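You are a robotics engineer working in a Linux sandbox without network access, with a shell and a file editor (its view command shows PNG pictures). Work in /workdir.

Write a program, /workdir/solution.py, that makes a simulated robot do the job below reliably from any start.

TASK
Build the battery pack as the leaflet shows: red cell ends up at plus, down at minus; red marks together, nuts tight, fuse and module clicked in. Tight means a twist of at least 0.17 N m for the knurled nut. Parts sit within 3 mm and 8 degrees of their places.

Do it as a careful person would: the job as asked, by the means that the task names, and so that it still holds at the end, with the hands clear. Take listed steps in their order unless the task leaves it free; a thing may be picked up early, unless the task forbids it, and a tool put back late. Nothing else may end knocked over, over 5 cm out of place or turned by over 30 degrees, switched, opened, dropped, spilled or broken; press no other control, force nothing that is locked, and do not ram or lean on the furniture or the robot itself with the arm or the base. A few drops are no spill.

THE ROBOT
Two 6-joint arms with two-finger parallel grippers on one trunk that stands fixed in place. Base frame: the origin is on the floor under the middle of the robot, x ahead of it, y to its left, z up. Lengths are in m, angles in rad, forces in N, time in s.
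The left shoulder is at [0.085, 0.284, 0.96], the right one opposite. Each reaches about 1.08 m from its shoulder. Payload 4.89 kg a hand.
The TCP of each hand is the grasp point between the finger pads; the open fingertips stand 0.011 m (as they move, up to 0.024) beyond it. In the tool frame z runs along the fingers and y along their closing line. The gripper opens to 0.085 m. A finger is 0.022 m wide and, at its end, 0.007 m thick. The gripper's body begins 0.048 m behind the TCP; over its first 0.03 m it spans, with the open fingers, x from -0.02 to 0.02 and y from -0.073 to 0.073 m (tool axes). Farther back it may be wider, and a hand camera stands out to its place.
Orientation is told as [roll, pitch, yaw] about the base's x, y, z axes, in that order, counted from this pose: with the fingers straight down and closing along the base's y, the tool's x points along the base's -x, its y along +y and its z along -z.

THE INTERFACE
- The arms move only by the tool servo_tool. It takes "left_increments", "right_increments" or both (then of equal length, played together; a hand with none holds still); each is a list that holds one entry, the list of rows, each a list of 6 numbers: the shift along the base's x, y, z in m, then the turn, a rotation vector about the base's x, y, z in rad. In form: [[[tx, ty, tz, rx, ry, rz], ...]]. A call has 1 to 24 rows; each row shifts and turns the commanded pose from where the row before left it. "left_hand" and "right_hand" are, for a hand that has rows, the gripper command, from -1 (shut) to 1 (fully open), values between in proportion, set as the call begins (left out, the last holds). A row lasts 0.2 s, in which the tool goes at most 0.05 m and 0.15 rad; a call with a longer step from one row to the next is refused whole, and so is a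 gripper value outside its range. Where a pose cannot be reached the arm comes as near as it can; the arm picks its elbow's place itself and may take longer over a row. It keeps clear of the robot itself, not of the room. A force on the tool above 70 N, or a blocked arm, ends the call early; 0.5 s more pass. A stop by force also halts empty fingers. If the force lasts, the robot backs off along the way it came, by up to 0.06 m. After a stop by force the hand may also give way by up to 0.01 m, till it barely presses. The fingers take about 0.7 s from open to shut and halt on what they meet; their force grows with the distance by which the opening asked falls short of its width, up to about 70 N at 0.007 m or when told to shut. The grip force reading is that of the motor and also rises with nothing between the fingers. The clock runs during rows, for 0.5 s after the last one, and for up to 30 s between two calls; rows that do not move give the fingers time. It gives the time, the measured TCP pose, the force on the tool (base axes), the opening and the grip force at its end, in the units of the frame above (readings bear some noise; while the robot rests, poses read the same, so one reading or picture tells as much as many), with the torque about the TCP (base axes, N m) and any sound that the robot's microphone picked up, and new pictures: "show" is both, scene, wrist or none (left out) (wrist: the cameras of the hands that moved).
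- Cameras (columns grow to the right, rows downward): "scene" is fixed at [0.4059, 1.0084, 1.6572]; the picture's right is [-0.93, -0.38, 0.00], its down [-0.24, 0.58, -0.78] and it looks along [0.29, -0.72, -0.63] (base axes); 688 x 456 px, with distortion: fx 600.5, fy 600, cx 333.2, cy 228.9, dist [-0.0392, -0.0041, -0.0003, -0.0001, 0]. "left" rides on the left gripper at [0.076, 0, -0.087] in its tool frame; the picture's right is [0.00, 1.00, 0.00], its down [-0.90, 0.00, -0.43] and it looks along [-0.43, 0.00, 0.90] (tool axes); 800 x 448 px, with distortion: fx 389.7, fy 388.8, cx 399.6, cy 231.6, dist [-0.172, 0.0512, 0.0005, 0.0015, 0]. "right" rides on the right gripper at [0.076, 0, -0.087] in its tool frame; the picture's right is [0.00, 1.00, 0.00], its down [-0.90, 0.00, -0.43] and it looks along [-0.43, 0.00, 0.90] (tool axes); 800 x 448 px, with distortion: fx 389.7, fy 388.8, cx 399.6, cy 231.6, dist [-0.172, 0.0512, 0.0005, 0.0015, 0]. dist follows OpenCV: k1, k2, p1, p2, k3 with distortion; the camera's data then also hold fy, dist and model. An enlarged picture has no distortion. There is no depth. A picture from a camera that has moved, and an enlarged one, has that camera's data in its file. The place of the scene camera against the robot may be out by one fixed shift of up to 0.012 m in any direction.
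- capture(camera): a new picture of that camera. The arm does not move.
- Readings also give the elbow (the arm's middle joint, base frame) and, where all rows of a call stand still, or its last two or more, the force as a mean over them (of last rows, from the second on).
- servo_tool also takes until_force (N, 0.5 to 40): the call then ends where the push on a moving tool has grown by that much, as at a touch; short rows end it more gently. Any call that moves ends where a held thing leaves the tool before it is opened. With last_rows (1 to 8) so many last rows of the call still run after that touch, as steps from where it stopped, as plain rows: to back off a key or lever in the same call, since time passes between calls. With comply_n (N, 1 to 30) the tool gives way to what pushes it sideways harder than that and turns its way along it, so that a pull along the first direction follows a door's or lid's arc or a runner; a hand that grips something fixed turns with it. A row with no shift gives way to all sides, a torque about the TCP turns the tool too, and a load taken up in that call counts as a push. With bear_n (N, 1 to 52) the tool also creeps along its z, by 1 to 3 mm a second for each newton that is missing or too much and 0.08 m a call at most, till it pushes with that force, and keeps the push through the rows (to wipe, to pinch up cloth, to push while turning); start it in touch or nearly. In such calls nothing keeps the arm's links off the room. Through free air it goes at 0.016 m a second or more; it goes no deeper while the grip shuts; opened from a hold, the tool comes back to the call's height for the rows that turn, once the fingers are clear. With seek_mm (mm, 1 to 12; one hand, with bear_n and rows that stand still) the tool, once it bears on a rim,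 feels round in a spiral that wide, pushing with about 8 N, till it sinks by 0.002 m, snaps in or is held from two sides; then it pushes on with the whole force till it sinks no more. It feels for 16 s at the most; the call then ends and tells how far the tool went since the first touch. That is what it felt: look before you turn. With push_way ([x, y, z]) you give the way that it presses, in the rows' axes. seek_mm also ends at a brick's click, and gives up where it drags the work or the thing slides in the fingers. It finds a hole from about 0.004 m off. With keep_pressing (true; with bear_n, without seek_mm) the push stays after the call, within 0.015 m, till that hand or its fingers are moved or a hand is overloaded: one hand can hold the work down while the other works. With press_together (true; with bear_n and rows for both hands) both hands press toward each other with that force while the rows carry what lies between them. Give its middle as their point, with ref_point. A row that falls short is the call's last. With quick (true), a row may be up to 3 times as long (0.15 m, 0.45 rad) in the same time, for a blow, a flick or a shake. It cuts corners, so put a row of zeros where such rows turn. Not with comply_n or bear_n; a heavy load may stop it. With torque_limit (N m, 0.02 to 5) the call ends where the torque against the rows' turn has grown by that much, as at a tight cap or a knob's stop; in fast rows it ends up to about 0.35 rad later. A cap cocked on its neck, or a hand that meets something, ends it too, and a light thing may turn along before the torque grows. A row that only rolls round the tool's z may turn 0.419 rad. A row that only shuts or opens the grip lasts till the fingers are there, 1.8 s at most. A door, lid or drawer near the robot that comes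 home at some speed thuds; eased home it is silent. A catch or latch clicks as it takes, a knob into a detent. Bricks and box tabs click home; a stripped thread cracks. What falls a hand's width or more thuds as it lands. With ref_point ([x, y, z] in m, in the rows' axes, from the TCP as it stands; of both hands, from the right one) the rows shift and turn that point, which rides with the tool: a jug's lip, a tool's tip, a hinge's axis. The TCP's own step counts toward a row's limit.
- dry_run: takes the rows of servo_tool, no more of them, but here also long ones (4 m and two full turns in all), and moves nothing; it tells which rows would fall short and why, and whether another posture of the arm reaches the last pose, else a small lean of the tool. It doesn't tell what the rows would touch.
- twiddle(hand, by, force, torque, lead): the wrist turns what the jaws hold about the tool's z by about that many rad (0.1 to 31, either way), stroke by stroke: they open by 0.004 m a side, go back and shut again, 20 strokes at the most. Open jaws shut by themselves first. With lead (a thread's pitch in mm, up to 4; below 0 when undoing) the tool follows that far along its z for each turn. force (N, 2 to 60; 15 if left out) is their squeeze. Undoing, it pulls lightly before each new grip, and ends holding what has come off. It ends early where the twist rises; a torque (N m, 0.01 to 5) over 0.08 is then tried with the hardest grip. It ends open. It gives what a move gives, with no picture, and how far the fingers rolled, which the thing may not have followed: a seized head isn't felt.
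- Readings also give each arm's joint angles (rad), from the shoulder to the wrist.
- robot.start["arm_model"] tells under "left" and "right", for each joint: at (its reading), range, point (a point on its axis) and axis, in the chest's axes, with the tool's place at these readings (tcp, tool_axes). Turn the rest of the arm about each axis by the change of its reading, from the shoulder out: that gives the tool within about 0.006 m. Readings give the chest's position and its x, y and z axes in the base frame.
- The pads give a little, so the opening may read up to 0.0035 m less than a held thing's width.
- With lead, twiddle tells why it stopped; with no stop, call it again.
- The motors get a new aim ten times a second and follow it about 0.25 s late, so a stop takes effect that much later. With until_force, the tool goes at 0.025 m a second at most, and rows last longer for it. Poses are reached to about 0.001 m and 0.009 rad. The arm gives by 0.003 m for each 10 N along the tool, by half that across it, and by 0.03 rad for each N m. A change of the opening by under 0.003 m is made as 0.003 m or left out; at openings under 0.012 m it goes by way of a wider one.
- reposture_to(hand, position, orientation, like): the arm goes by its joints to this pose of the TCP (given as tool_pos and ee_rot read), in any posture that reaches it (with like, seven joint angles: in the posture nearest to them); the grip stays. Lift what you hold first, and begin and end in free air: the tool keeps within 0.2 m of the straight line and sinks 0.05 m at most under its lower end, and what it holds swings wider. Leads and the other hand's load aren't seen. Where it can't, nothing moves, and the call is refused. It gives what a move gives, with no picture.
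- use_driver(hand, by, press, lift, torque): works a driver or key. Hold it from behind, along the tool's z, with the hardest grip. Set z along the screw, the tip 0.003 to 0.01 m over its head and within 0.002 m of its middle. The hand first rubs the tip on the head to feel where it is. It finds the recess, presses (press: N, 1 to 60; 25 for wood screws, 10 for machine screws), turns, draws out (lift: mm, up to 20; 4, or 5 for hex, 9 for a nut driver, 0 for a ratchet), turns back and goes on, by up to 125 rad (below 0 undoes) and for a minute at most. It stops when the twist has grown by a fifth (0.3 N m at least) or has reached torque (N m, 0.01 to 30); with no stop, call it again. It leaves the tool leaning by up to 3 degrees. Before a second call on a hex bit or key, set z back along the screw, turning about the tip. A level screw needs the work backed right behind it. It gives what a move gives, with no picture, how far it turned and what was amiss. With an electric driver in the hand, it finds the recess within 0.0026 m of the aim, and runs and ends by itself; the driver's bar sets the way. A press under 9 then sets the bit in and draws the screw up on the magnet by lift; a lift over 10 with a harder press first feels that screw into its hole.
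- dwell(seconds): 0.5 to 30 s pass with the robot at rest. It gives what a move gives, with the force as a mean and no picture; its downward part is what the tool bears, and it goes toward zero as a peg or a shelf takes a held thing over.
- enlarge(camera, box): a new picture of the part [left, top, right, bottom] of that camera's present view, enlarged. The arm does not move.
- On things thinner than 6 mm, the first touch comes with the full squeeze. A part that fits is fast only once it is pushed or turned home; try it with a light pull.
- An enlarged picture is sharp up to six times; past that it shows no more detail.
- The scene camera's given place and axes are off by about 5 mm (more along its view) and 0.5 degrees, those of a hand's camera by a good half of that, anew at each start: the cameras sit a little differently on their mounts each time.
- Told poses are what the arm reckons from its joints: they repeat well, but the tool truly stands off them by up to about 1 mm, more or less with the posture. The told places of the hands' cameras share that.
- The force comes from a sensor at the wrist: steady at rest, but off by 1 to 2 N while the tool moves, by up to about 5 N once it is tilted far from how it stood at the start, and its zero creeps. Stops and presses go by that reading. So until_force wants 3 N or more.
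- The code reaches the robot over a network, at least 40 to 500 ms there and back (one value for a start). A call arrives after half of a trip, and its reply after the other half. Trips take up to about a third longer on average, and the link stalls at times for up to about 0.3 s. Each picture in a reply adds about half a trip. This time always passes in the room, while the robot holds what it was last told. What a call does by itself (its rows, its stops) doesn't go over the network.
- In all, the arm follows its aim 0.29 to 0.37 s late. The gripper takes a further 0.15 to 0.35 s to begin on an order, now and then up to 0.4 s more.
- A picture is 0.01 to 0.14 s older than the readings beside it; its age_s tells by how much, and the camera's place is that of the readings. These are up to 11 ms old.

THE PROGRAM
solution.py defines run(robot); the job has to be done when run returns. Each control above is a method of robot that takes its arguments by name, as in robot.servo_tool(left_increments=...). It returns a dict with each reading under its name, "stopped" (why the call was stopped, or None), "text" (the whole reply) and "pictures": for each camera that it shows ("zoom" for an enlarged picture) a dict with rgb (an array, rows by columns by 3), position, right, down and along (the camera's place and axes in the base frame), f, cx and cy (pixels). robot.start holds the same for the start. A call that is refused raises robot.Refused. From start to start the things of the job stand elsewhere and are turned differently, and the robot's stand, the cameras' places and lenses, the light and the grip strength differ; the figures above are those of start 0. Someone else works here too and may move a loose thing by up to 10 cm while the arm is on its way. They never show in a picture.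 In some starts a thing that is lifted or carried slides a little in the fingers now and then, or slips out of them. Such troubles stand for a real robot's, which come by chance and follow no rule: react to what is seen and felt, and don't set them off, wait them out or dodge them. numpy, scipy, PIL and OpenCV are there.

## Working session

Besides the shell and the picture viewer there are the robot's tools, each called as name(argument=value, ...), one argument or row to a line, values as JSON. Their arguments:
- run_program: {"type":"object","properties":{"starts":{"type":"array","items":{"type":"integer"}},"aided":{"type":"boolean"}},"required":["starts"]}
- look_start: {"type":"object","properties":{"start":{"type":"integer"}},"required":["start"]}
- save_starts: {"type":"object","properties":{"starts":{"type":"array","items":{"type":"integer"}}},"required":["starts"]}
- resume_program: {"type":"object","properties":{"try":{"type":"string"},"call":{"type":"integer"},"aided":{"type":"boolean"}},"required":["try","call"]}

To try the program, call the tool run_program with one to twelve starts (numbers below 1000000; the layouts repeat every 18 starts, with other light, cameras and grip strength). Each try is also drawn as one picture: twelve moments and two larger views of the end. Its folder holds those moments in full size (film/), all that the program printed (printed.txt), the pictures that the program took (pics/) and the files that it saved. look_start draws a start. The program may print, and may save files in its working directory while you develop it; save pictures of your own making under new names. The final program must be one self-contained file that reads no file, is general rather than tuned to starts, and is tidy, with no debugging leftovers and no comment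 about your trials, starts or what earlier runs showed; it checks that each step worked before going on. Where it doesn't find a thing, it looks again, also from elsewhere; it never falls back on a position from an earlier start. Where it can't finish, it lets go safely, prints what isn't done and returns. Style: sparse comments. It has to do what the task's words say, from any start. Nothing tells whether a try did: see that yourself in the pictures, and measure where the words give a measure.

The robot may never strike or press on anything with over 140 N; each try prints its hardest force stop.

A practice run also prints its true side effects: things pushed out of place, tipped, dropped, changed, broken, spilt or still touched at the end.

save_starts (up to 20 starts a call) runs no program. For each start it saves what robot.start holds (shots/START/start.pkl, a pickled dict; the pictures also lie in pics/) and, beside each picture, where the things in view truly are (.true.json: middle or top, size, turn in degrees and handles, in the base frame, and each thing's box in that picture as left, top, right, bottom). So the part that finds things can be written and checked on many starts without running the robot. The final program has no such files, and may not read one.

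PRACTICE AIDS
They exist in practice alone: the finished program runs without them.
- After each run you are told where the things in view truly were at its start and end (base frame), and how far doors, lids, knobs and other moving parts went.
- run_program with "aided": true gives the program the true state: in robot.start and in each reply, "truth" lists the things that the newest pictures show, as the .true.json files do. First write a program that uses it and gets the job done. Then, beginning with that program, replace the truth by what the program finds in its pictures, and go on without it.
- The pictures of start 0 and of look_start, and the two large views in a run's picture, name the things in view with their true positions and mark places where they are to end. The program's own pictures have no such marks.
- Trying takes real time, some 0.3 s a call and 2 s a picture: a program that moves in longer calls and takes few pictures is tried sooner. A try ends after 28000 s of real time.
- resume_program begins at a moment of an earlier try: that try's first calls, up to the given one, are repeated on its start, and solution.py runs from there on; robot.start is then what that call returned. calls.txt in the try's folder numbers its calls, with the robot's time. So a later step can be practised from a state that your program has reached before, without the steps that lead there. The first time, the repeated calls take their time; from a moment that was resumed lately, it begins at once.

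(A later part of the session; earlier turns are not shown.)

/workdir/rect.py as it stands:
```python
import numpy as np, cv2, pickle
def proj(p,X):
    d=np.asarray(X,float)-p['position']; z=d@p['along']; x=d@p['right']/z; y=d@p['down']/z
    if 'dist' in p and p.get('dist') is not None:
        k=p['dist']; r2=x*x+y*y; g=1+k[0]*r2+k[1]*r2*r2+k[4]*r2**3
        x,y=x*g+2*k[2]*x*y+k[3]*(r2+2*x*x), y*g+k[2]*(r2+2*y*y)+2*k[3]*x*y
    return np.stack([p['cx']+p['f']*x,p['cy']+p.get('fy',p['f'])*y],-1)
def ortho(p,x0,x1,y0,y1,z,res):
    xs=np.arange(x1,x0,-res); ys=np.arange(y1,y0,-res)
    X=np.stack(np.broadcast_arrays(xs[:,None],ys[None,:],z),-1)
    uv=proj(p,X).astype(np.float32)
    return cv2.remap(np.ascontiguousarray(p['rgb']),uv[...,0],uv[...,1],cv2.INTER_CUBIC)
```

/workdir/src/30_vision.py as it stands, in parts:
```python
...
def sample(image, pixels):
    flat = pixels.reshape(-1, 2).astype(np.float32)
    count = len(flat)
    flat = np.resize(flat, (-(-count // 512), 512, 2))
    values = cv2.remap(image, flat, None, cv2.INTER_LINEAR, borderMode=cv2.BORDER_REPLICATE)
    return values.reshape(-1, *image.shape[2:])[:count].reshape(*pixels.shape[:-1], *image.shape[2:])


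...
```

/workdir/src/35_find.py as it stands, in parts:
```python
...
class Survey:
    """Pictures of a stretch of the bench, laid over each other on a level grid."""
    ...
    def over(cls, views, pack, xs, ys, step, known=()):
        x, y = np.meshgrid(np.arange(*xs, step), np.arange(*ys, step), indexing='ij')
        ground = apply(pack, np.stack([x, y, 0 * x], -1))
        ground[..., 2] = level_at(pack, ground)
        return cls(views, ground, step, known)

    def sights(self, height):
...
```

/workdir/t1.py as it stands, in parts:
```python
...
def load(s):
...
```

```bash
cd /workdir; cat src/10_geometry.py src/20_parts.py
```

```text
"""Builds the battery pack: cells, sleeves, spacer, guards, contact plate, nuts, fuse and module."""
import itertools

import cv2
import numpy as np
from scipy import ndimage
from scipy.optimize import least_squares
from scipy.spatial import ConvexHull
from scipy.spatial.transform import Rotation

MM = 0.001
X, Y, Z = np.eye(3)
HANDS = ('left', 'right')


# ---------------------------------------------------------------- poses (4 x 4 matrices)

def unit(v):
    return v / np.linalg.norm(v)


def shift(x=0.0, y=0.0, z=0.0):
    T = np.eye(4)
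    T[:3, 3] = x, y, z
    return T


def turn(axis, degrees):
    T = np.eye(4)
    T[:3, :3] = Rotation.from_rotvec(np.radians(degrees) * np.asarray(axis, float)).as_matrix()
    return T


def frame(origin, x, z):
    T = np.eye(4)
    T[:3, 2] = unit(z)
    T[:3, 1] = unit(np.cross(z, x))
    T[:3, 0] = np.cross(T[:3, 1], T[:3, 2])
    T[:3, 3] = origin
    return T


def inverse(T):
    out = np.eye(4)
    out[:3, :3] = T[:3, :3].T
    out[:3, 3] = -T[:3, :3].T @ T[:3, 3]
    return out


def apply(T, points):
    return points @ T[:3, :3].T + T[:3, 3]


def nudge(T, step):
    """T shifted by step[:3] and turned about its own origin by step[3:], both in the outer axes."""
    out = T.copy()
    out[:3, :3] = Rotation.from_rotvec(step[3:]).as_matrix() @ T[:3, :3]
    out[:3, 3] += step[:3]
    return out


def between(A, B):
    return np.r_[B[:3, 3] - A[:3, 3], Rotation.from_matrix(B[:3, :3] @ A[:3, :3].T).as_rotvec()]


def distance(A, B):
    return np.linalg.norm(A[:3, 3] - B[:3, 3])


def angle(a, b):
    return np.degrees(np.arccos(np.clip(unit(a) @ unit(b), -1, 1)))


def heading(v):
    return np.degrees(np.arctan2(v[1], v[0]))


# ---------------------------------------------------------------- shapes (sizes in mm)

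class Piece:
    """A convex solid, or a flat marking that shows from the side it faces."""

    def __init__(self, points, colour=None, facing=None):
        self.points = np.asarray(points, float) * MM
        self.colour, self.facing, self.planes = colour, facing, None
        self.centre = self.points.mean(0)
        self.radius = np.linalg.norm(self.points - self.centre, axis=1).max()
        if facing is None:
            self.planes = np.unique(ConvexHull(self.points).equations.round(6), axis=0)

    def gap(self, points):
        return (points @ self.planes[:, :3].T + self.planes[:, 3]).max(-1)

    def hides(self, eye, points, slack=0.5 * MM):
        start = self.planes[:, :3] @ eye + self.planes[:, 3] + slack
        end = points @ self.planes[:, :3].T + self.planes[:, 3] + slack
        with np.errstate(divide='ignore', invalid='ignore'):
            cut = start / (start - end)
        enter = np.where((start > 0) & (end <= 0), cut, 0).max(1)
        leave = np.where((start <= 0) & (end > 0), cut, 1).min(1)
        return (enter < leave) & ~((start > 0) & (end > 0)).any(1)


def box(x, y, z, colour=None, bevel=0.0):
    corners = np.array(list(itertools.product(x, y, z)), float)
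    inward = np.sign(corners.mean(0) - corners) * bevel
    return Piece(np.vstack([corners + inward * keep for keep in 1 - np.eye(3)]), colour)


def circle(x, y, radius, z, sides=28):
    a = np.arange(sides) * 2 * np.pi / sides
    return np.c_[x + radius * np.cos(a), y + radius * np.sin(a), np.full(sides, z)]


def rod(x, y, radius, z, colour=None, bevel=0.0, sides=28):
    rings = [(radius - bevel, z[0]), (radius, z[0] + bevel), (radius, z[1] - bevel), (radius - bevel, z[1])]
    return Piece(np.vstack([circle(x, y, r, h, sides) for r, h in dict.fromkeys(rings)]), colour)


def disc(x, y, radius, z, colour, facing=Z):
    return Piece(circle(x, y, radius, z), colour, facing)


def patch(x, y, z, colour):
    return Piece([(a, b, z) for a in x for b in y], colour, Z)


def around(middle, half):
    return middle - half, middle + half


# ---------------------------------------------------------------- the kit (mm; the holder's top middle is the pack's origin)

MAT, TABLE = -28, -38
BOARD = (-179, 200), (-380, 380)
BENCH = (-195, 215), (-520, 560)
ROWS, COLUMNS, STUDS, SLOTS = (22, -22), (39, 13, -13, -39), (68, -68), (40, -40)
PLUS_COLUMNS = 39, -13


def surface(pieces, spacing=3 * MM):
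    points = []
    for piece in pieces:
        if piece.planes is None:
            continue
        low, high = piece.points.min(0), piece.points.max(0)
        grid = np.stack(np.meshgrid(*[np.linspace(a, b, int((b - a) / spacing) + 2) for a, b in zip(low, high)]), -1).reshape(-1, 3)
        gap = piece.gap(grid)
        grid, gap = grid[np.abs(gap) < spacing * 0.6], gap[np.abs(gap) < spacing * 0.6]
        normal = piece.planes[(grid @ piece.planes[:, :3].T + piece.planes[:, 3]).argmax(1), :3]
        points.append(grid - normal * gap[:, None])
    return np.vstack(points)


class Part:
    """pieces: its model. rests: how it can lie on a level. probes: (colour, points) to find it by.
    twins: the turns that leave it looking the same."""

    def __init__(self, name, pieces, rests=(), probes=(), twins=(np.eye(4),), round_=False):
        self.name, self.pieces, self.rests, self.twins, self.round = name, pieces, rests, list(twins), round_
        self.probes = [(colour, np.array(points, float) * MM) for colour, points in probes]
        self.cloud = surface(pieces)
        self.corners = self.cloud[ConvexHull(self.cloud).vertices]
        self.radius = np.linalg.norm(self.cloud, axis=1).max()


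def grid_of(x, y, z):
    return list(itertools.product(x, y, z))


def rest(height, tilt=0):
    return shift(z=height * MM) @ turn(Y, tilt)


def bored(radius, half, bore):
    ends = [(half, Z), (-half, -Z)]
    return ([rod(0, 0, radius, (-half, half), 'any', 0.8)] + [disc(0, 0, radius - 0.7, z, 'any', way) for z, way in ends]
            + [disc(0, 0, bore, z, 'dark', way) for z, way in ends])


def holder_pieces():
    pieces = [box((-47, 47), (-82, 82), (MAT, 0)), patch((-47, 47), (-82, 82), 0, 'any'), patch((-38, -22), (61, 79), 0, 'red')]
    pieces += [rod(0, y, 3, (0, 60), sides=12) for y in STUDS]
    pieces += [patch(around(x, 1.75), (-50.2, 50.2), 0, 'dark') for x in SLOTS]
    pieces += [disc(x, y, 12, 0, 'dark') for x in ROWS for y in COLUMNS]
    pieces += [patch((-1.8, 1.8), around(y, 7.6), 0, 'light') for y in COLUMNS]
    return pieces + [patch(x, around(y, 1.8), 0, 'light') for y in PLUS_COLUMNS for x in ((-7.6, -1.8), (1.8, 7.6))]


def fitting_pieces():
    pieces = [rod(x, y, 15.8, (MAT, MAT + 12), sides=12) for x in (-70, -130) for y in (155, 210, 265, 320)]
    for y in (155, 215, 270, 320):
        pieces += [rod(-5, y, 7.8, (MAT, MAT + 4), sides=12), rod(-5, y, 2.4, (MAT, MAT + 14), sides=6)]
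    pieces += [box((-136, -114), around(y, half), (MAT, MAT + 14)) for y, half in ((40, 20), (-40, 22))]
    pieces += [box((-38, 38), around(y, 4.5), (MAT, MAT + 10)) for y in (87, -87)]
    pieces += [box(around(x, 4.5), (-64, 64), (MAT, MAT + 10)) for x in (52, -52)]
    pieces += [box(x, around(y, 2), (MAT, MAT + 8)) for x in ((-35, 45), (-152, -72)) for y in (-205, -255)]
    return pieces + [box((73, 87), around(y + d, 6), (MAT, MAT + 14)) for y in (-165, -295) for d in (-33, 33)]


def plate_pieces():
    pieces = [box((-47, 47), (-82, 82), (0, 5), 'green'), box((-14.2, 14.2), (-38, 38), (5, 20)),
              patch((-14.2, 14.2), (-38, 38), 20, 'any'), box((25, 41), (-75, -57), (5, 12.5), 'yellow', 1.5),
              patch((-40, -24), (59, 77), 5, 'red'), patch((-1.6, 1.6), around(21, 10.15), 20, 'dark'),
              patch((-2.55, 2.55), around(-19, 12.15), 20, 'dark')]
    return pieces + [patch(around(x, 8.1), around(y, 21.1), 5, 'orange') for x in (28, -28) for y in (26, -26)]


def spacer_pieces():
    pieces = [box((-37, 37), (-56, 56), (0, 6), 'blue'), box((-5, 5), (-34, 34), (6, 19.5), 'any', 1.5)]
    for side in (1, -1):
        pieces += [box((-13, 13), (side * 50, side * 80), (0, 6), 'blue'), rod(0, side * 68, 7.5, (6, 19.5), None, 1),
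                   disc(0, side * 68, 3.5, 19.5, 'dark')]
    return pieces + [disc(x, y, 11.6, 5, 'any') for x in ROWS for y in COLUMNS]


HALF_TURN = np.eye(4), turn(Z, 180)
ROUND = [turn(Z, a) for a in range(0, 360, 15)]
ROUND_AND_OVER = ROUND + [T @ turn(X, 180) for T in ROUND]

FITTINGS = Part('fittings', fitting_pieces())
HOLDER = Part('holder', holder_pieces(), [rest(-MAT)],
              [('red', grid_of((-34, -26), (65, 75), [0])), ('dark', grid_of((-34, 0, 34), (-75, -58, 56), [0])),
               ('light', grid_of([0], COLUMNS, [0]))])
CELL = Part('cell', [rod(0, 0, 10.5, (27, 34.6), 'red', 0.6), rod(0, 0, 10.5, (-27, 27), 'green'), rod(0, 0, 10.5, (-35, -27), 'any', 0.6),
                     disc(0, 0, 4, 35, 'light'), disc(0, 0, 8.5, -35, 'any', -Z)],
            [rest(35), rest(10.5, 90), rest(35, 180)],
            [('cell', grid_of([0], [0], (20, 8, -8, -20))), ('red', circle(0, 0, 6.5, 32, 6))], ROUND, True)
SLEEVE = Part('sleeve', bored(7.5, 13, 3.7), [rest(13), rest(7.5, 90)], (), ROUND_AND_OVER, True)
NUT = Part('nut', bored(11.5, 6, 3.2), [rest(6), rest(11.5, 90), rest(8, 38)], (), ROUND_AND_OVER, True)
SPACER = Part('spacer', spacer_pieces(), [rest(6)],
              [('blue', grid_of([0], (-76, -50, -25, 0, 25, 50, 76), [6]) + grid_of((-32, 32), (-52, -26, 0, 26, 52), [6])),
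               ('not blue', grid_of((-22, 22), (-68, -39, -13, 13, 39, 68), [6]))], HALF_TURN)
GUARD = Part('guard', [box((-1.5, 1.5), (-50, 50), (-35, 35), 'yellow')], [rest(38), rest(1.5, 90)],
             [('yellow', grid_of([0], (-45, -15, 15, 45), (-15, 8, 31))),
              ('not yellow', grid_of([0], (-56, 56), (-15, 8, 31)) + grid_of([0], (-30, 0, 30), (-42, 42)))],
             [A @ B for A in HALF_TURN for B in (np.eye(4), turn(X, 180))])
PLATE = Part('plate', plate_pieces(), [rest(7)],
             [('green', grid_of((-42, -12, 12), (-76, -54), [5]) + grid_of((-12, 12, 42), (54, 76), [5]) + grid_of((-42, 42), (-25, 0, 25), [5])),
              ('orange', grid_of((-30, 30), (-42, -12, 12, 42), [5])), ('red', grid_of((-35, -29), (64, 72), [5]))])
FUSE = Part('fuse', [box((-4.75, 4.75), (-14.5, 14.5), (0, 21), 'orange', 1.5), box((-1.4, 1.4), (-10, 10), (-12, 0), 'any', 0.5)],
            [rest(4.75, 90)], [('orange', grid_of([0], (-11.5, 11.5), (3, 10.5, 18))), ('pale', grid_of([0], (-6, 0, 6), (-5, -9))),
                               ('not orange', grid_of([0], (-20, 20), (4, 17)) + grid_of([0], (-9, 9), (-6, 26)))], HALF_TURN)
MODULE = Part('module', [box((-6, 6), (-17, 17), (8, 32), 'purple', 1.5), box((-5, 5), (-15, 15), (0, 8), 'any', 1.5),
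                         box((-2.35, 2.35), (-12, 12), (-12, 0), 'any', 0.5)],
              [rest(6, 90)], [('purple', grid_of([0], (-14, 14), (11, 20, 29))), ('pale', grid_of([0], (-8, 0, 8), (2, -8))),
                              ('not purple', grid_of([0], (-23, 23), (12, 28)) + grid_of([0], (-10, 10), (1, 38)))], HALF_TURN)


# ---------------------------------------------------------------- the gripper

def fingertip(opening):
    return 0.0243 - 0.0572 * (1 - np.sqrt(1 - ((opening / 2 - 0.005) / 0.0572) ** 2))


def gripper_boxes(opening, shut_to=None):
    """Boxes (low and high corners, tool frame) round the hand while its opening goes to shut_to."""
    wide, narrow = opening / MM / 2, (opening if shut_to is None else shut_to) / MM / 2
    tip, back = fingertip(2 * narrow * MM) / MM, fingertip(opening) / MM
    finger = [(11, narrow, wide + 7, back - 38, tip), (8, narrow + 7, wide + 13, back - 38, tip - 5),
              (19.5, narrow, wide + 14, back - 52, tip - 38), (14, narrow + 13, wide + 31, back - 56, tip - 37),
              (19.5, 0.75 * narrow, max(wide + 32, 50), back - 70, tip - 54)]
    boxes = [((-x, min(s * a, s * b), z0), (x, max(s * a, s * b), z1)) for x, a, b, z0, z1 in finger for s in (1, -1)]
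    boxes += [((-20, -64 - wide / 4, -100), (20, 64 + wide / 4, -48)), ((-38, -38, -170), (38, 38, -98)),
              ((-58, -17, -121), (-30, 17, -83)), ((30, -15, -126), (100, 15, -80))]
    return np.array(boxes) * MM


def finger_pieces(opening):
    return [box(*(corners / MM + [[-1], [1]]).T) for corners in gripper_boxes(opening)[:10]]
```

```bash
cd /workdir; cat src/30_vision.py src/35_find.py
```

```text
# ---------------------------------------------------------------- pictures and model fitting

CONTRAST = {name: np.array(weights, np.float32) for name, weights in {
    'light': (.33, .33, .33), 'dark': (-.33, -.33, -.33), 'red': (.8, -.6, -.2), 'green': (-.7, 1, -.3),
    'blue': (-.9, 0, .9), 'yellow': (.4, .4, -.8), 'orange': (.8, -.2, -.6), 'purple': (.3, -.9, .6)}.items()}


class View:
    def __init__(self, picture, correction=np.eye(4), blockers=()):
        self.rgb = np.ascontiguousarray(picture['rgb'])
        self.told = frame(picture['position'], picture['right'], picture['along'])
        self.pose = self.told @ correction
        self.focal = np.array([picture['f'], picture.get('fy', picture['f'])])
        self.middle = np.array([picture['cx'], picture['cy']])
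        self.dist = np.array(picture.get('dist', np.zeros(5)), float)
        self.size = np.array(self.rgb.shape[1::-1])
        self.blockers = list(blockers)
        self.smooth = cv2.GaussianBlur(self.rgb.astype(np.float32), (0, 0), 0.8)
        self.maps = {}

    @property
    def eye(self):
        return self.pose[:3, 3]

    def project(self, points, pose=None):
        local = apply(inverse(self.pose if pose is None else pose), points)
        depth = np.maximum(local[..., 2], 1e-3)
        x, y = local[..., 0] / depth, local[..., 1] / depth
        k1, k2, p1, p2, k3 = self.dist
        r2 = np.minimum(x * x + y * y, 4.0)
        gain = 1 + r2 * (k1 + r2 * (k2 + r2 * k3))
        return self.middle + self.focal * np.stack([x * gain + 2 * p1 * x * y + p2 * (r2 + 2 * x * x),
                                                    y * gain + 2 * p2 * x * y + p1 * (r2 + 2 * y * y)], -1)

    def ray(self, pixel):
        wanted = (np.asarray(pixel, float) - self.middle) / self.focal
        xy = wanted
        for _ in range(12):
            r2 = xy @ xy
            xy = wanted / (1 + r2 * (self.dist[0] + r2 * self.dist[1]))
        return unit(self.pose[:3, :3] @ np.r_[xy, 1])

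    def on_level(self, pixel, z):
        ray = self.ray(pixel)
        return self.eye + ray * (z - self.eye[2]) / min(ray[2], -1e-3)

    def inside(self, pixels, border=2):
        return ((pixels >= border) & (pixels <= self.size - 1 - border)).all(-1)

    def pixel_size(self, point):
        return max((point - self.eye) @ self.pose[:3, 2], 1e-3) / self.focal[0]

    def shows(self, points, others=()):
        seen = self.inside(self.project(points))
        for pieces, pose in [*self.blockers, *others]:
            back = inverse(pose)
            seen &= ~hidden(pieces, apply(back, self.eye), apply(back, points))
        return seen


def sample(image, pixels):
    flat = pixels.reshape(-1, 2).astype(np.float32)
    count = len(flat)
    flat = np.resize(flat, (-(-count // 512), 512, 2))
    values = cv2.remap(image, flat, None, cv2.INTER_LINEAR, borderMode=cv2.BORDER_REPLICATE)
    return values.reshape(-1, *image.shape[2:])[:count].reshape(*pixels.shape[:-1], *image.shape[2:])


def hidden(pieces, eye, points):
    out = np.zeros(len(points), bool)
    rays = points - eye
    rays /= np.linalg.norm(rays, axis=1, keepdims=True)
    for piece in pieces:
        if piece.planes is not None:
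            to = piece.centre - eye
            near = ~out & (to @ to - (rays @ to) ** 2 < piece.radius ** 2)
            if near.any():
                out[near] = piece.hides(eye, points[near])
    return out


def outline(pieces, pose, view, others=()):
    """Visible contour points of a model in its own frame, with image normals and the piece of each."""
    eye = apply(inverse(pose), view.eye)
    scale = view.pixel_size(pose[:3, 3])
    found = []
    for index, piece in enumerate(pieces):
        if piece.colour is None or piece.facing is not None and unit(eye - piece.centre) @ piece.facing < 0.2:
            continue
        pixels = view.project(apply(pose, piece.points))
        ring = cv2.convexHull(pixels.astype(np.float32), returnPoints=False)[:, 0]
        after = np.roll(ring, -1)
        edges = pixels[after] - pixels[ring]
        lengths = np.linalg.norm(edges, axis=1) + 1e-9
        ends = np.cumsum(lengths)
        count = int(np.clip(ends[-1] * scale / (2 * MM), 12, 70))
        at = (np.arange(count) + 0.5) * ends[-1] / count
        k = np.searchsorted(ends, at)
        share = (1 - (ends[k] - at) / lengths[k])[:, None]
        points = piece.points[ring[k]] * (1 - share) + piece.points[after[k]] * share
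        normals = np.c_[edges[k, 1], -edges[k, 0]] / lengths[k, None]
        normals *= np.sign(((pixels[ring[k]] - pixels.mean(0)) * normals).sum(1, keepdims=True))
        found.append(np.c_[points, normals, np.full(count, index)])
    if not found:
        return np.zeros((0, 3)), np.zeros((0, 2)), np.zeros(0, int)
    found = np.vstack(found)
    found = found[view.shows(apply(pose, found[:, :3]), [(pieces, pose), *others])]
    return found[:, :3], found[:, 3:5], found[:, 5].astype(int)


def match(pieces, pose, view, reach, others=()):
    """Looks across the model's contours for the picture's edges, up to reach (m) away."""
    points, normals, index = outline(pieces, pose, view, others)
    if not len(points):
        return points, normals, np.zeros((0, 2)), np.zeros(0), index
    pixels = view.project(apply(pose, points))
    span = max(reach / view.pixel_size(pose[:3, 3]), 2.0)
    step = max(0.5, span / 14)
    steps = np.arange(-int(span / step) - 2, int(span / step) + 3) * step
    along = normals[:, ::-1] * [1, -1]
    lines = pixels[:, None] + normals[:, None] * steps[:, None]
    profile = sum(sample(view.smooth, lines + side * along[:, None]) for side in (-1.5, 0, 1.5)) / 3
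    fall = (profile[:, :-2] - profile[:, 2:]) / (2 * step) ** 0.5
    strength = np.linalg.norm(fall, axis=2) / 1.7
    for i in np.unique(index):
        if pieces[i].colour in CONTRAST:
            mine = index == i
            strength[mine] = np.sqrt(np.maximum(fall[mine] @ CONTRAST[pieces[i].colour], 0) * strength[mine])
    inner = strength[:, 1:-1]
    peak = (inner >= strength[:, :-2]) & (inner >= strength[:, 2:])
    best = (peak * np.sqrt(inner) * np.exp(-0.7 * (steps[2:-2] / span) ** 2)).argmax(1) + 1
    rows = np.arange(len(best))
    before, top, after = (strength[rows, best + k] for k in (-1, 0, 1))
    offset = steps[best + 1] + step * np.clip((before - after) / np.minimum(2 * (before - 2 * top + after), -1e-6), -.5, .5)
    weight = np.clip((top - 1.5) / 4, 0, 1) * peak[rows, best - 1]
    return points, normals, pixels + normals * offset[:, None], weight, index


def misses(pose, view, found, camera=None):
    points, normals, edges = found[:3]
    return ((view.project(apply(pose, points), camera) - edges) * normals).sum(1) * view.pixel_size(pose[:3, 3])


def fit(pieces, guess, views, spread, reach=4 * MM, axes=np.eye(3), others=()):
    """Refines a pose on the pictures' edges. spread: its doubt along and about the axes (mm, degrees).

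    Gives the pose and the share of the contour that the pictures bear out."""
    basis = np.kron(np.eye(2), axes) * np.r_[np.array(spread[:3]) * MM, np.radians(spread[3:])]
    state = np.zeros(6)
    fine = max(0.3 * MM, 0.8 * np.mean([view.pixel_size(guess[:3, 3]) for view in views]))
    for width in np.geomspace(max(reach, 2 * fine), 2 * fine, 5):
        pose = nudge(guess, basis @ state)
        found = [match(pieces, pose, view, width, others) for view in views]
        weight = np.concatenate([f[3] for f in found])
        if weight.sum() < 6:
            return guess, 0.0

        def errors(s):
            moved = nudge(guess, basis @ s)
            return np.concatenate([misses(moved, view, f) for view, f in zip(views, found)])

        error = errors(state)
        slope = np.stack([(errors(state + 1e-3 * e) - error) / 1e-3 for e in np.eye(6)], 1)
        change = np.zeros(6)
        for soft in np.geomspace(0.6 * width, max(0.15 * width, fine / 2), 6):
            w = weight / (1 + ((error + slope @ change) / soft) ** 2) ** 2 / (4 * fine + soft) ** 2
            change = -np.linalg.solve(slope.T * w @ slope + np.eye(6), slope.T * w @ error + state)
        state += change
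    return nudge(guess, basis @ state), float(np.mean(weight * (np.abs(errors(state)) < fine * 1.3)))


# ---------------------------------------------------------------- finding things

HUES = {'red': (-2, 13, 0.42), 'orange': (24, 13, 0.5), 'yellow': (50, 11, 0.55), 'green': (135, 36, 0.26),
        'blue': (222, 16, 0.55), 'purple': (268, 26, 0.27)}


def ramp(values, middle, width):
    return np.clip((values - middle) / width + 0.5, 0, 1)


def colour_map(view, colour):
    if colour not in view.maps:
        if colour.startswith('not '):
            result = 1 - colour_map(view, colour[4:])
        elif colour == 'cell':
            result = cv2.morphologyEx(np.maximum(colour_map(view, 'green'), colour_map(view, 'red')), cv2.MORPH_CLOSE, np.ones((7, 7)))
        else:
            hue, saturation, value = cv2.split(cv2.cvtColor(view.smooth / 255, cv2.COLOR_RGB2HSV))
            if colour in HUES:
                middle, half, least = HUES[colour]
                result = ramp(-np.abs((hue - middle + 180) % 360 - 180), -half, 6) * ramp(saturation, least, 0.14) * ramp(value, 0.14, 0.08)
            elif colour == 'dark':
                result = ramp(-value, -0.45, 0.15) * ramp(-saturation * value, -0.13, 0.06)
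            else:
                result = ramp(value, 0.5, 0.25) * ramp(-saturation, -0.16 if colour == 'pale' else -0.25, 0.1)
        view.maps[colour] = result.astype(np.float32)
    return view.maps[colour]


def uncovered(view, things, margin=3):
    """1 where the picture shows none of these things, nor the fingers."""
    free = np.ones(view.rgb.shape[:2], np.uint8)
    for pieces, pose in [*view.blockers, *things]:
        for piece in pieces:
            points = apply(pose, piece.points)
            points = points[(points - view.eye) @ view.pose[:3, 2] > 0.01]
            if piece.planes is not None and len(points) > 2:
                cv2.fillConvexPoly(free, cv2.convexHull(np.clip(view.project(points), -4000, 4000).astype(np.int32)), 0)
    return cv2.erode(free, np.ones((2 * margin + 1,) * 2, np.uint8)).astype(np.float32)


def level_at(pack, point):
    x, y, _ = np.moveaxis(apply(inverse(pack), point) / MM, -1, 0)
    on_board = (x > BOARD[0][0]) & (x < BOARD[0][1]) & (y > BOARD[1][0]) & (y < BOARD[1][1])
    return pack[2, 3] + np.where(on_board, MAT, TABLE) * MM


class Survey:
    """Pictures of a stretch of the bench, laid over each other on a level grid."""

    def __init__(self, views, ground, step, known=()):
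        self.views, self.ground, self.step = views, ground, step
        self.across = unit(ground[1, 0] - ground[0, 0]), unit(ground[0, 1] - ground[0, 0])
        self.free = [uncovered(view, known) for view in views]
        self.layers = {}

    @classmethod
    def over(cls, views, pack, xs, ys, step, known=()):
        x, y = np.meshgrid(np.arange(*xs, step), np.arange(*ys, step), indexing='ij')
        ground = apply(pack, np.stack([x, y, 0 * x], -1))
        ground[..., 2] = level_at(pack, ground)
        return cls(views, ground, step, known)

    def sights(self, height):
        if height not in self.layers:
            points = self.ground + Z * height
            self.layers[height] = []
            for view, free in zip(self.views, self.free):
                pixels = view.project(points).astype(np.float32)
                to = points - view.eye
                weight = view.inside(pixels) * sample(free, pixels) * (to[..., 2] ** 2 / (to ** 2).sum(-1)) ** 2
                self.layers[height].append((view, pixels, weight.astype(np.float32)))
        return self.layers[height]

    def layer(self, colour, height):
        height = round(height / (4 * MM)) * 4 * MM
        if (colour, height) not in self.layers:
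            sights = self.sights(height)
            total = sum(weight for _, _, weight in sights)
            self.layers[colour, height] = sum(sample(colour_map(view, colour), at) * weight for view, at, weight in sights) / (total + 0.02)
        return self.layers[colour, height]

    def proposals(self, part, count):
        """The likeliest poses of a coloured part, the best for each spot and way of lying."""
        found = []
        for lie in part.rests:
            upright = abs(lie[2, 2]) > 0.9
            first = apply(lie, part.probes[0][1])
            spots = np.argwhere(ndimage.maximum_filter(self.layer(part.probes[0][0], first[:, 2].mean()) > 0.4,
                                                       2 * int(np.hypot(*first.T[:2]).min() / self.step) + 5))
            if not len(spots):
                continue
            yaws = [0] if part.round and upright else range(0, 360, 6 if part.radius > 0.05 else 12)
            scores = np.ones((len(yaws), len(spots)))
            for row, yaw in zip(scores, yaws):
                for colour, points in part.probes:
                    total = 0
                    for point in apply(turn(Z, yaw) @ lie, points):
                        at = np.clip(spots + np.rint([point @ way / self.step for way in self.across]).astype(int), 0, np.array(self.ground.shape[:2]) - 1)
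                        total = total + self.layer(colour, point[2])[at[:, 0], at[:, 1]]
                    row *= 0.1 + 0.9 * total / len(points)
            best = scores.max(0) ** (2 / len(part.probes))
            for _ in range(count):
                k = best.argmax()
                if best[k] < 0.3:
                    break
                found.append((best[k], shift(*self.ground[tuple(spots[k])]) @ turn(Z, yaws[scores[:, k].argmax()]) @ lie))
                best[np.linalg.norm(spots - spots[k], axis=1) * self.step < max(0.5 * part.radius, 0.016)] = 0
        return sorted(found, key=lambda entry: -entry[0])

    def oddities(self, count):
        """Spots that differ from the ground round them, in each picture that shows them."""
        total, weights = 0, 0
        for view, pixels, weight in self.sights(6 * MM):
            picture = np.log(sample(view.smooth, pixels) + 25)
            odd = np.inf
            for axis in (0, 1):
                beside = [np.roll(picture, int(away * MM / self.step), axis) for away in (-46, -34, -22, 22, 34, 46, 58)]
                odd = np.minimum(odd, np.linalg.norm(picture - np.median(beside, 0), axis=2))
            total, weights = total + weight * np.sqrt(np.minimum(odd, 0.8)), weights + weight
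        odd = ndimage.gaussian_filter((total / (weights + 0.05)) ** 2, 4 * MM / self.step)
        peaks = np.argwhere((odd == ndimage.maximum_filter(odd, int(20 * MM / self.step))) & (odd > 0.06))
        peaks = sorted(peaks, key=lambda at: -odd[tuple(at)])[:count]
        return [(odd[tuple(at)], self.ground[tuple(at)]) for at in peaks]


def best_views(views, point, count, others=()):
    near = point + np.array([[0, 0, 0], [8, 8, 0], [8, -8, 0], [-8, 8, 0], [-8, -8, 0]]) * MM
    worth = [view.shows(near, others).mean() ** 2 * unit(view.eye - point)[2] / view.pixel_size(point) for view in views]
    return [views[k] for k in np.argsort(worth)[::-1][:count] if worth[k] > 0.3 * max(worth) > 0]


def coloured(part, pose, views, others=()):
    """The share of the part's coloured contour that has the right colour on its inner side."""
    shares = {}
    for view in views:
        points, normals, index = outline(part.pieces, pose, view, others)
        for i in np.unique(index):
            if part.pieces[i].colour in HUES:
                pixels = view.project(apply(pose, points[index == i])) - normals[index == i] * 2 * MM / view.pixel_size(pose[:3, 3])
                shares.setdefault(part.pieces[i].colour, []).extend(sample(colour_map(view, part.pieces[i].colour), pixels))
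    return np.mean([np.mean(values) for values in shares.values()]) if shares else 0.0


def nearby(things, point, reach=0.16):
    return [(pieces, pose) for pieces, pose in things if np.linalg.norm(pose[:3, 3] - point) < reach or len(pieces) > 30]


def recognise(part, survey, count, known=()):
    """Up to count poses of a coloured part that the pictures bear out."""
    tried = []
    for likeness, guess in survey.proposals(part, count + 3):
        if any(worth > 0.6 and overlap(part, guess, part, pose) for worth, pose in tried):
            continue
        others = nearby(known, guess[:3, 3])
        views = best_views(survey.views, guess[:3, 3], 3, others)
        if views:
            pose, quality = fit(part.pieces, guess, views, (5, 5, 3, 3, 3, 10), 5 * MM, others=others)
            tried.append((np.sqrt(quality * coloured(part, pose, views, others)), pose))
    kept = []
    for worth, pose in sorted(tried, key=lambda entry: -entry[0]):
        if worth > 0.45 and not any(overlap(part, pose, part, other) for _, other in kept):
            kept.append((worth, pose))
    return kept[:count]


def overlap(part, pose, other, other_pose, depth=1.2 * MM):
    if distance(pose, other_pose) > part.radius + other.radius:
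        return False
    points = apply(inverse(other_pose) @ pose, np.vstack([part.cloud, part.cloud * 0.5]))
    return distance(pose, other_pose) < 0.012 or any(piece.planes is not None and piece.gap(points).min() < -depth for piece in other.pieces)


def identify(ground, views, parts, others=()):
    """Which of the plain round parts lies at this spot, and how: (quality, part, pose)."""
    tried = []
    for order in range(3):
        for part in parts:
            if order < len(part.rests):
                for yaw in ([0], range(0, 180, 30), range(0, 360, 45))[order]:
                    pose, quality = fit(part.pieces, shift(*ground) @ turn(Z, yaw) @ part.rests[order], views, (5, 5, 5, 12, 12, 12), 5 * MM, others=others)
                    tried.append((quality, part, pose))
        if max(entry[0] for entry in tried) > 0.8:
            break
    tried.sort(key=lambda entry: -entry[0])
    for _, part, guess in tried[:3]:
        pose, quality = fit(part.pieces, guess, views, (5, 5, 5, 15, 15, 15), 2.5 * MM, others=others)
        tried.append((quality, part, pose))
    return max(tried, key=lambda entry: entry[0])


def calibrate(views, pack):
    """The camera's offset from its told place, from pictures of the holder: (offset, holder pose, quality)."""
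    prior = np.r_[np.full(3, 3 * MM), np.full(3, 0.008), np.full(3, 0.02), 0.001, 0.001, 0.05]
    state = np.zeros(12)

    def unpack(s):
        return nudge(np.eye(4), (s * prior)[:6]), nudge(pack, (s * prior)[6:])

    fitted = [fit(HOLDER.pieces, pack, [view], (6, 6, 4, 0.5, 0.5, 3), 8 * MM)[0] for view in views]
    for reach in (1.5 * MM, 1.2 * MM, 1.0 * MM):
        found = [match(HOLDER.pieces, pose, view, reach) for pose, view in zip(fitted, views)]

        def errors(s):
            offset, pose = unpack(s)
            return np.concatenate([misses(pose, view, f, view.told @ offset) * f[3] / MM for view, f in zip(views, found)] + [0.3 * s])

        state = least_squares(errors, state, loss='soft_l1', f_scale=0.3).x
        offset, pose = unpack(state)
        for view in views:
            view.pose = view.told @ offset
        fitted = [pose] * len(views)
    return offset, pose, float(np.mean(np.abs(errors(state)) < 0.5))
```

```bash
cd /workdir; cat kin.py dev.py lab.py t1.py solution.py
```

```text
import numpy as np
from scipy.spatial.transform import Rotation as Rot
Z=np.array([0,0,1.])
A2,A3,D4,D5,D6=0.425,0.392,0.134,0.1,0.242
LO=np.array([-2.967,-1.658,0.035,-1.152,-2.967,-3.054]); HI=np.array([2.967,1.955,2.862,4.765,2.967,3.054])
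def base(h): return np.array([0.06,0.42 if h=='left' else -0.42,0.96])
def ik(h,p,R):
    s=1 if h=='left' else -1
    t=R[:,2]; W=p-D6*t-base(h); rho=np.hypot(W[0],W[1])
    phi=np.arctan2(W[1],W[0])+s*np.arcsin(D4/rho)
    u=np.array([np.cos(phi),np.sin(phi),0]); n=np.array([-u[1],u[0],0])
    de=np.arcsin(np.clip(s*(t@n),-1,1)); psi=np.arctan2(-t@u,-t[2])
    e3=np.cos(psi)*u-np.sin(psi)*Z
    V=W-D5*e3; r,z=V@u,V[2]; L=np.hypot(r,z)
    c=(L*L-A2*A2-A3*A3)/(2*A2*A3)
    q4=np.arccos(np.clip(c,-1,1)); q2=np.arctan2(r,z)-np.arctan2(A3*np.sin(q4),A2+A3*np.cos(q4))
    ax=-s*t; x0=-e3; x=R[:,0]
    q7=np.arctan2(np.cross(x0,x)@ax,x0@x)
    return np.array([-s*phi,q2,q4,q2+q4-psi,de+np.pi/2,q7]),A2+A3-L
def fk(h,q):
    s=1 if h=='left' else -1
    phi=-s*q[0]; u=np.array([np.cos(phi),np.sin(phi),0]); n=np.array([-u[1],u[0],0])
    psi=q[1]+q[2]-q[3]; de=q[4]-np.pi/2
    E=base(h)+A2*(np.sin(q[1])*u+np.cos(q[1])*Z); V=E+A3*(np.sin(q[1]+q[2])*u+np.cos(q[1]+q[2])*Z)
    e3=np.cos(psi)*u-np.sin(psi)*Z; t0=-np.sin(psi)*u-np.cos(psi)*Z
    t=np.cos(de)*t0+s*np.sin(de)*n
    W=V-s*D4*n+D5*e3
    x=Rot.from_rotvec(-s*t*q[5]).apply(-e3)
    return W+D6*t,np.stack([x,np.cross(t,x),t],1)
def tool(yaw,lean=0.):
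    return Rot.from_euler('z',yaw).as_matrix()@Rot.from_euler('y',-lean).as_matrix()@np.diag([-1.,1,-1])
import numpy as np, os, pickle
from scipy.spatial.transform import Rotation as Rot
from kin import *
from rect import proj
R0=np.diag([-1.,1,-1])
np.set_printoptions(precision=4,suppress=True,linewidth=200)
class D:
    def __init__(s,robot): s.robot=robot; s.r=robot.start
    def pose(s,h):
        r=s.r; return np.array(r[h+'_tool_pos']), Rot.from_euler('xyz',r[h+'_ee_rot']).as_matrix()@R0
    def q(s,h): return np.delete(np.array(s.r[h+'_joint angles']),2)
    def send(s,h,rows,**kw):
        for i in range(0,len(rows),24):
            s.r=s.robot.servo_tool(**{h+'_increments':[[[float(x) for x in r] for r in rows[i:i+24]]]},**kw)
            if s.r['stopped']: print('STOPPED',s.r['stopped']); break
    def line(s,h,p,R=None,still=1,step=0.045,**kw):
        p0,Ra=s.pose(h); R=Ra if R is None else R
        d=np.array(p)-p0; w=Rot.from_matrix(R@Ra.T).as_rotvec()
        n=int(max(1,np.ceil(np.linalg.norm(d)/step),np.ceil(np.linalg.norm(w)/0.14)))
        s.send(h,[list(d/n)+list(w/n)]*n+[[0]*6]*still,**kw); s.rep(h,p,R)
    def rep(s,h,p,R):
        p1,R1=s.pose(h); print(h,'t',s.r['t'],p1,'err mm',(p1-p)*1000,'rot',Rot.from_matrix(R1@R.T).as_rotvec(),'F',s.r[h+'_force'],'w',s.r[h+'_gripper_width'],s.r['stopped'])
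    def joint(s,h,p,R,still=1,**kw):
        q0=s.q(h); q1,m=ik(h,np.array(p,float),R); assert m>0,m
        for n in range(1,200):
            P=[s.pose(h)]+[fk(h,q0+(q1-q0)*(i+1)/n) for i in range(n)]
            rows=[np.r_[b[0]-a[0],Rot.from_matrix(b[1]@a[1].T).as_rotvec()] for a,b in zip(P,P[1:])]
            if max(np.linalg.norm(r[:3]) for r in rows)<0.047 and max(np.linalg.norm(r[3:]) for r in rows)<0.14: break
        s.send(h,rows+[[0]*6]*still,**kw); s.rep(h,p,R)
    def grip(s,h,w,n=1):
        s.send(h,[[0]*6]*n,**{h+'_hand':float(np.clip(w/0.085*2-1,-1,1))}); print('grip',w,s.r[h+'_gripper_width'],s.r[h+'_grasp_force'],s.r['t'])
    def cap(s,h): return s.robot.capture(camera=h)['pictures'][h]
    def zoom_at(s,cam,pic,X,half):
        u,v=proj(pic,X)
        H,W=pic['rgb'].shape[:2]
        hw=half; hh=half*H/W
        u=np.clip(u,hw,W-hw); v=np.clip(v,hh,H-hh)
        return s.robot.enlarge(camera=cam,box=[int(u-hw),int(v-hh),int(u+hw),int(v+hh)])['pictures']['zoom']
import pickle, glob, json, sys, time
for f in sorted(glob.glob('/workdir/src/[0-3]*.py')): exec(compile(open(f).read(), f, 'exec'))
from PIL import Image
np.set_printoptions(precision=4,suppress=True,linewidth=200)
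def draw(view, items, scale=1):
    im=cv2.resize(view.rgb,None,fx=scale,fy=scale,interpolation=cv2.INTER_CUBIC)
    for pieces,pose in items:
        pts,n,i=outline(pieces,pose,view)
        if len(pts):
            for u,v in (view.project(apply(pose,pts))+.5)*scale-.5:
                cv2.circle(im,(int(u*16),int(v*16)),16,(0,255,255),-1,cv2.LINE_AA,4)
    return im
def sheet(ims,cols,path='/workdir/pics/a.png',width=None,rot=True):
    h,w=ims[0].shape[:2]
    if width: h=int(h*width/w); w=width
    ims=[cv2.resize(i[::-1,::-1] if rot else i,(w,h),interpolation=cv2.INTER_AREA) for i in ims]
    while len(ims)%cols: ims.append(ims[0]*0)
    Image.fromarray(np.vstack([np.hstack(ims[i:i+cols]) for i in range(0,len(ims),cols)])).save(path)
def bundle(build, dims, pose, hv, corr, free_cam=True, free_pose=(0,1,2,3,4,5), reaches=(5,4,3,2,1.5,1,.7,.5,.5)):
    """dims dict refined along with pose and camera corrections"""
    names=list(dims); hands=sorted({h for h,v in hv}) if free_cam else []
    for reach in reaches:
        pieces=build(**dims)
        for h,v in hv: v.pose=v.told@corr[h]
        found=[match(pieces,pose,v,reach*MM) for h,v in hv]
        # derivative of contour points wrt dims through nearest vertices
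        dP=[]
        for n in names:
            p2=build(**{**dims,n:dims[n]+1e-2}); row=[]
            for f in found:
                D=np.zeros_like(f[0])
                for i in np.unique(f[4]):
                    m=f[4]==i; V=pieces[i].points; dV=(p2[i].points-V)/1e-2
                    A=np.c_[V,np.ones(len(V))]; coef=np.linalg.lstsq(A,dV,rcond=1e-9)[0]
                    D[m]=np.c_[f[0][m],np.ones(m.sum())]@coef
                row.append(D)
            dP.append(row)
        fp=list(free_pose)
        def unpack(x):
            s=np.zeros(6); s[fp]=x[:len(fp)]*1e-3
            c={h:corr[h]@nudge(np.eye(4),x[len(fp)+6*i:len(fp)+6*i+6]*1e-3) for i,h in enumerate(hands)}
            return nudge(pose,s),{**corr,**c},x[len(fp)+6*len(hands):]
        def res(x):
            P,c,dd=unpack(x); o=[]
            for k,((h,v),f) in enumerate(zip(hv,found)):
                pts=f[0]+sum(d*dP[j][k] for j,d in enumerate(dd)) if len(dd) else f[0]
                o.append(misses(P,v,(pts,f[1],f[2]),v.told@c[h])*f[3]/MM)
            return np.concatenate(o+[x*0.02])
        r=least_squares(res,np.zeros(len(fp)+6*len(hands)+len(names)),loss='cauchy',f_scale=max(reach*.2,.12),max_nfev=15)
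        pose,corr,dd=unpack(r.x); dims={n:dims[n]+d for n,d in zip(names,dd)}
    for h,v in hv: v.pose=v.told@corr[h]
    print('median miss mm',np.median(np.abs(r.fun)).round(3),'pos',pose[:3,3],'rot',np.degrees(Rotation.from_matrix(pose[:3,:3]).as_rotvec()).round(2),{n:round(float(d),2) for n,d in dims.items()})
    return dims,pose,corr
from lab import *
NAMES={'battery cell':CELL,'nylon sleeve':SLEEVE,'knurled nut':NUT,'cell spacer':SPACER,'contact plate':PLATE,'side guard':GUARD}
def T(pr): 
    M=np.eye(4); M[:3,3]=pr[0]; M[:3,:3]=pr[1]; return M
FING=finger_pieces(0.085)
def load(s):
    o=pickle.load(open(f'runs/006_start{s}/out.pkl','rb')); corr={}; packs={}
    for h in HANDS:
        vs=[View(p,blockers=[(FING,T(pr))]) for hh,p,pr in o['cal'] if hh==h]
        corr[h],packs[h],q=calibrate(vs,shift(*o['H']))
        print(s,h,'cal',between(np.eye(4),corr[h])*1000,'H',between(shift(*o['H']),packs[h])*1000,round(q,2))
    o['views']=[View(p,corr[h],[(FING,T(pr))]) for h,p,pr in o['survey']]
    o['pack']=packs['left']
    return o
if __name__=='__main__':
  for s in map(int,sys.argv[1:]):
    t=time.time(); o=load(s); pack=o['pack']; t1=time.time()
    known=[(HOLDER.pieces,pack)]
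    S=Survey.over(o['views'],pack,np.array(BENCH[0])*MM,np.array(BENCH[1])*MM,2*MM)
    def err(part,pose):
        c=[np.array(t['centre']) for t in o['truth'] if NAMES.get(t['name']) is part]
        return min((np.linalg.norm((x-pose[:3,3])[:2]) for x in c),default=0)*1000
    for part,n in ((HOLDER,1),(PLATE,1),(SPACER,1),(GUARD,2),(CELL,8),(FUSE,1),(MODULE,1)):
        r=recognise(part,S,n+1,known if part is not HOLDER else [])
        print('  ',part.name,len(r),' '.join(f'{w:.2f}/{err(part,p):.1f}mm/{angle(p[:3,2],Z):.0f}' for w,p in r))
        if part is not HOLDER: known+=[(part.pieces,p) for w,p in r[:n]]
    t2=time.time()
    S=Survey.over(o['views'],pack,np.array(BENCH[0])*MM,np.array(BENCH[1])*MM,2*MM,known+[(FITTINGS.pieces,pack)])
    tr=[np.array(t['centre']) for t in o['truth'] if NAMES.get(t['name']) in (NUT,SLEEVE)]
    print('   odd',' '.join(f'{w:.2f}/{min(np.linalg.norm((x-g)[:2]) for x in tr)*1000:.0f}' for w,g in S.oddities(9)),'time',round(t1-t,1),round(t2-t1,1),round(time.time()-t2,1))
import sys; sys.path.insert(0,'/workdir')
from dev import *
def run(robot):
    d=D(robot)
    tr=robot.start['truth']
    if isinstance(tr,dict): tr=[t for v in tr.values() for t in (v if isinstance(v,list) else v.get('things',[]))]
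    g=max((t['centre'] for t in tr if t['name']=='side guard'),key=lambda c:c[1])
    H=np.array([g[0]-0.081,g[1]+0.165,0.778])
    out={'H':H,'truth':tr,'survey':[],'cal':[]}
    d.rep=lambda *a:None
    def go(h,p,R):
        p=np.array(p)
        while ik(h,p,R)[1]<0.012: p[:2]+=(base(h)-p)[:2]*0.01
        d.joint(h,p,R,still=2)
    for h,o,ys,s in (('left','right',(0.40,0.22,0.04),-1),('right','left',(-0.14,-0.32),1)):
        go(o,[0.45,s*0.5,1.05],tool(0))
        for k,y in enumerate(ys):
            for x in ((-0.13,-0.02) if k%2 else (-0.02,-0.13)):
                go(h,[H[0]+x,H[1]+y,1.0],tool(0)); out['survey'].append((h,d.cap(h),d.pose(h)))
        for yaw,lean,dx,dy,z in ((0,0,-0.05,-s*0.08,0.92),(0,0,0,0,0.90),(s*90,0,0,-s*0.05,0.92),(s*150,0,0,-s*0.02,0.90),(s*45,30,-0.08,-s*0.08,0.9)):
            go(h,[H[0]+dx,H[1]+dy,z],tool(np.radians(yaw),np.radians(lean))); out['cal'].append((h,d.cap(h),d.pose(h)))
    pickle.dump(out,open('out.pkl','wb'))
```

View /workdir/start0/pics/000_scene.png

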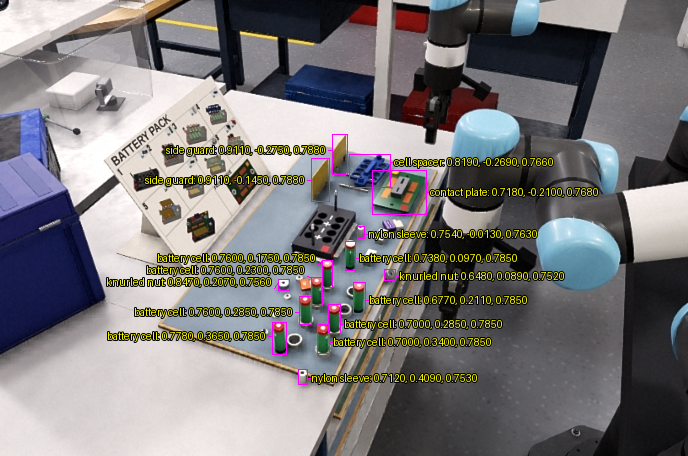

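```bash
cd /workdir; cat > t2.py <<'E'
from t1 import *
def ortho(S,h):
    tot=0;w=0
    for view,px,wt in S.sights(h):
        wt=wt**3
        tot=tot+sample(view.smooth,px)*wt[...,None]; w=w+wt
    return (tot/(w[...,None]+1e-9))[::-1,::-1]
if __name__=='__main__':
  s=int(sys.argv[1]); o=load(s); pack=o['pack']
  S=Survey.over(o['views'],pack,np.array(BENCH[0])*MM,np.array(BENCH[1])*MM,1*MM)
  Image.fromarray(ortho(S,6*MM).astype(np.uint8)).resize((1620,615)).save('pics/a.png')
  for t in o['truth']: print(t['name'],((np.array(t['centre'])-pack[:3,3])*1000).round(0))
E
python3 t2.py 0
```

```text
0 left cal [ 1.3885  2.0724 -4.8416 -2.3702  3.077   3.9606] H [-0.6504 -0.7445  0.2083  1.3576  0.2609 -1.3641] 0.91
0 right cal [ 2.8313 -2.4059  0.5411 -4.4997  0.6255 -1.6727] H [ 0.4656 -1.6765 -2.4711  0.4095  4.1036 -5.56  ] 0.87
battery cell [-129.  321.    7.]
battery cell [-129.  266.    7.]
battery cell [-152.  192.    7.]
battery cell [-91.  78.   7.]
battery cell [-51. 346.   7.]
battery cell [-69. 266.   7.]
battery cell [-69. 211.   7.]
battery cell [-69. 156.   7.]
nylon sleeve [-117.  390.  -25.]
side guard [  82. -164.   10.]
nylon sleeve [-75. -32. -15.]
side guard [  82. -294.   10.]
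cell spacer [ -10. -288.  -12.]
contact plate [-111. -229.  -10.]
knurled nut [-181.   70.  -26.]
knurled nut [ 18. 188. -22.]
```

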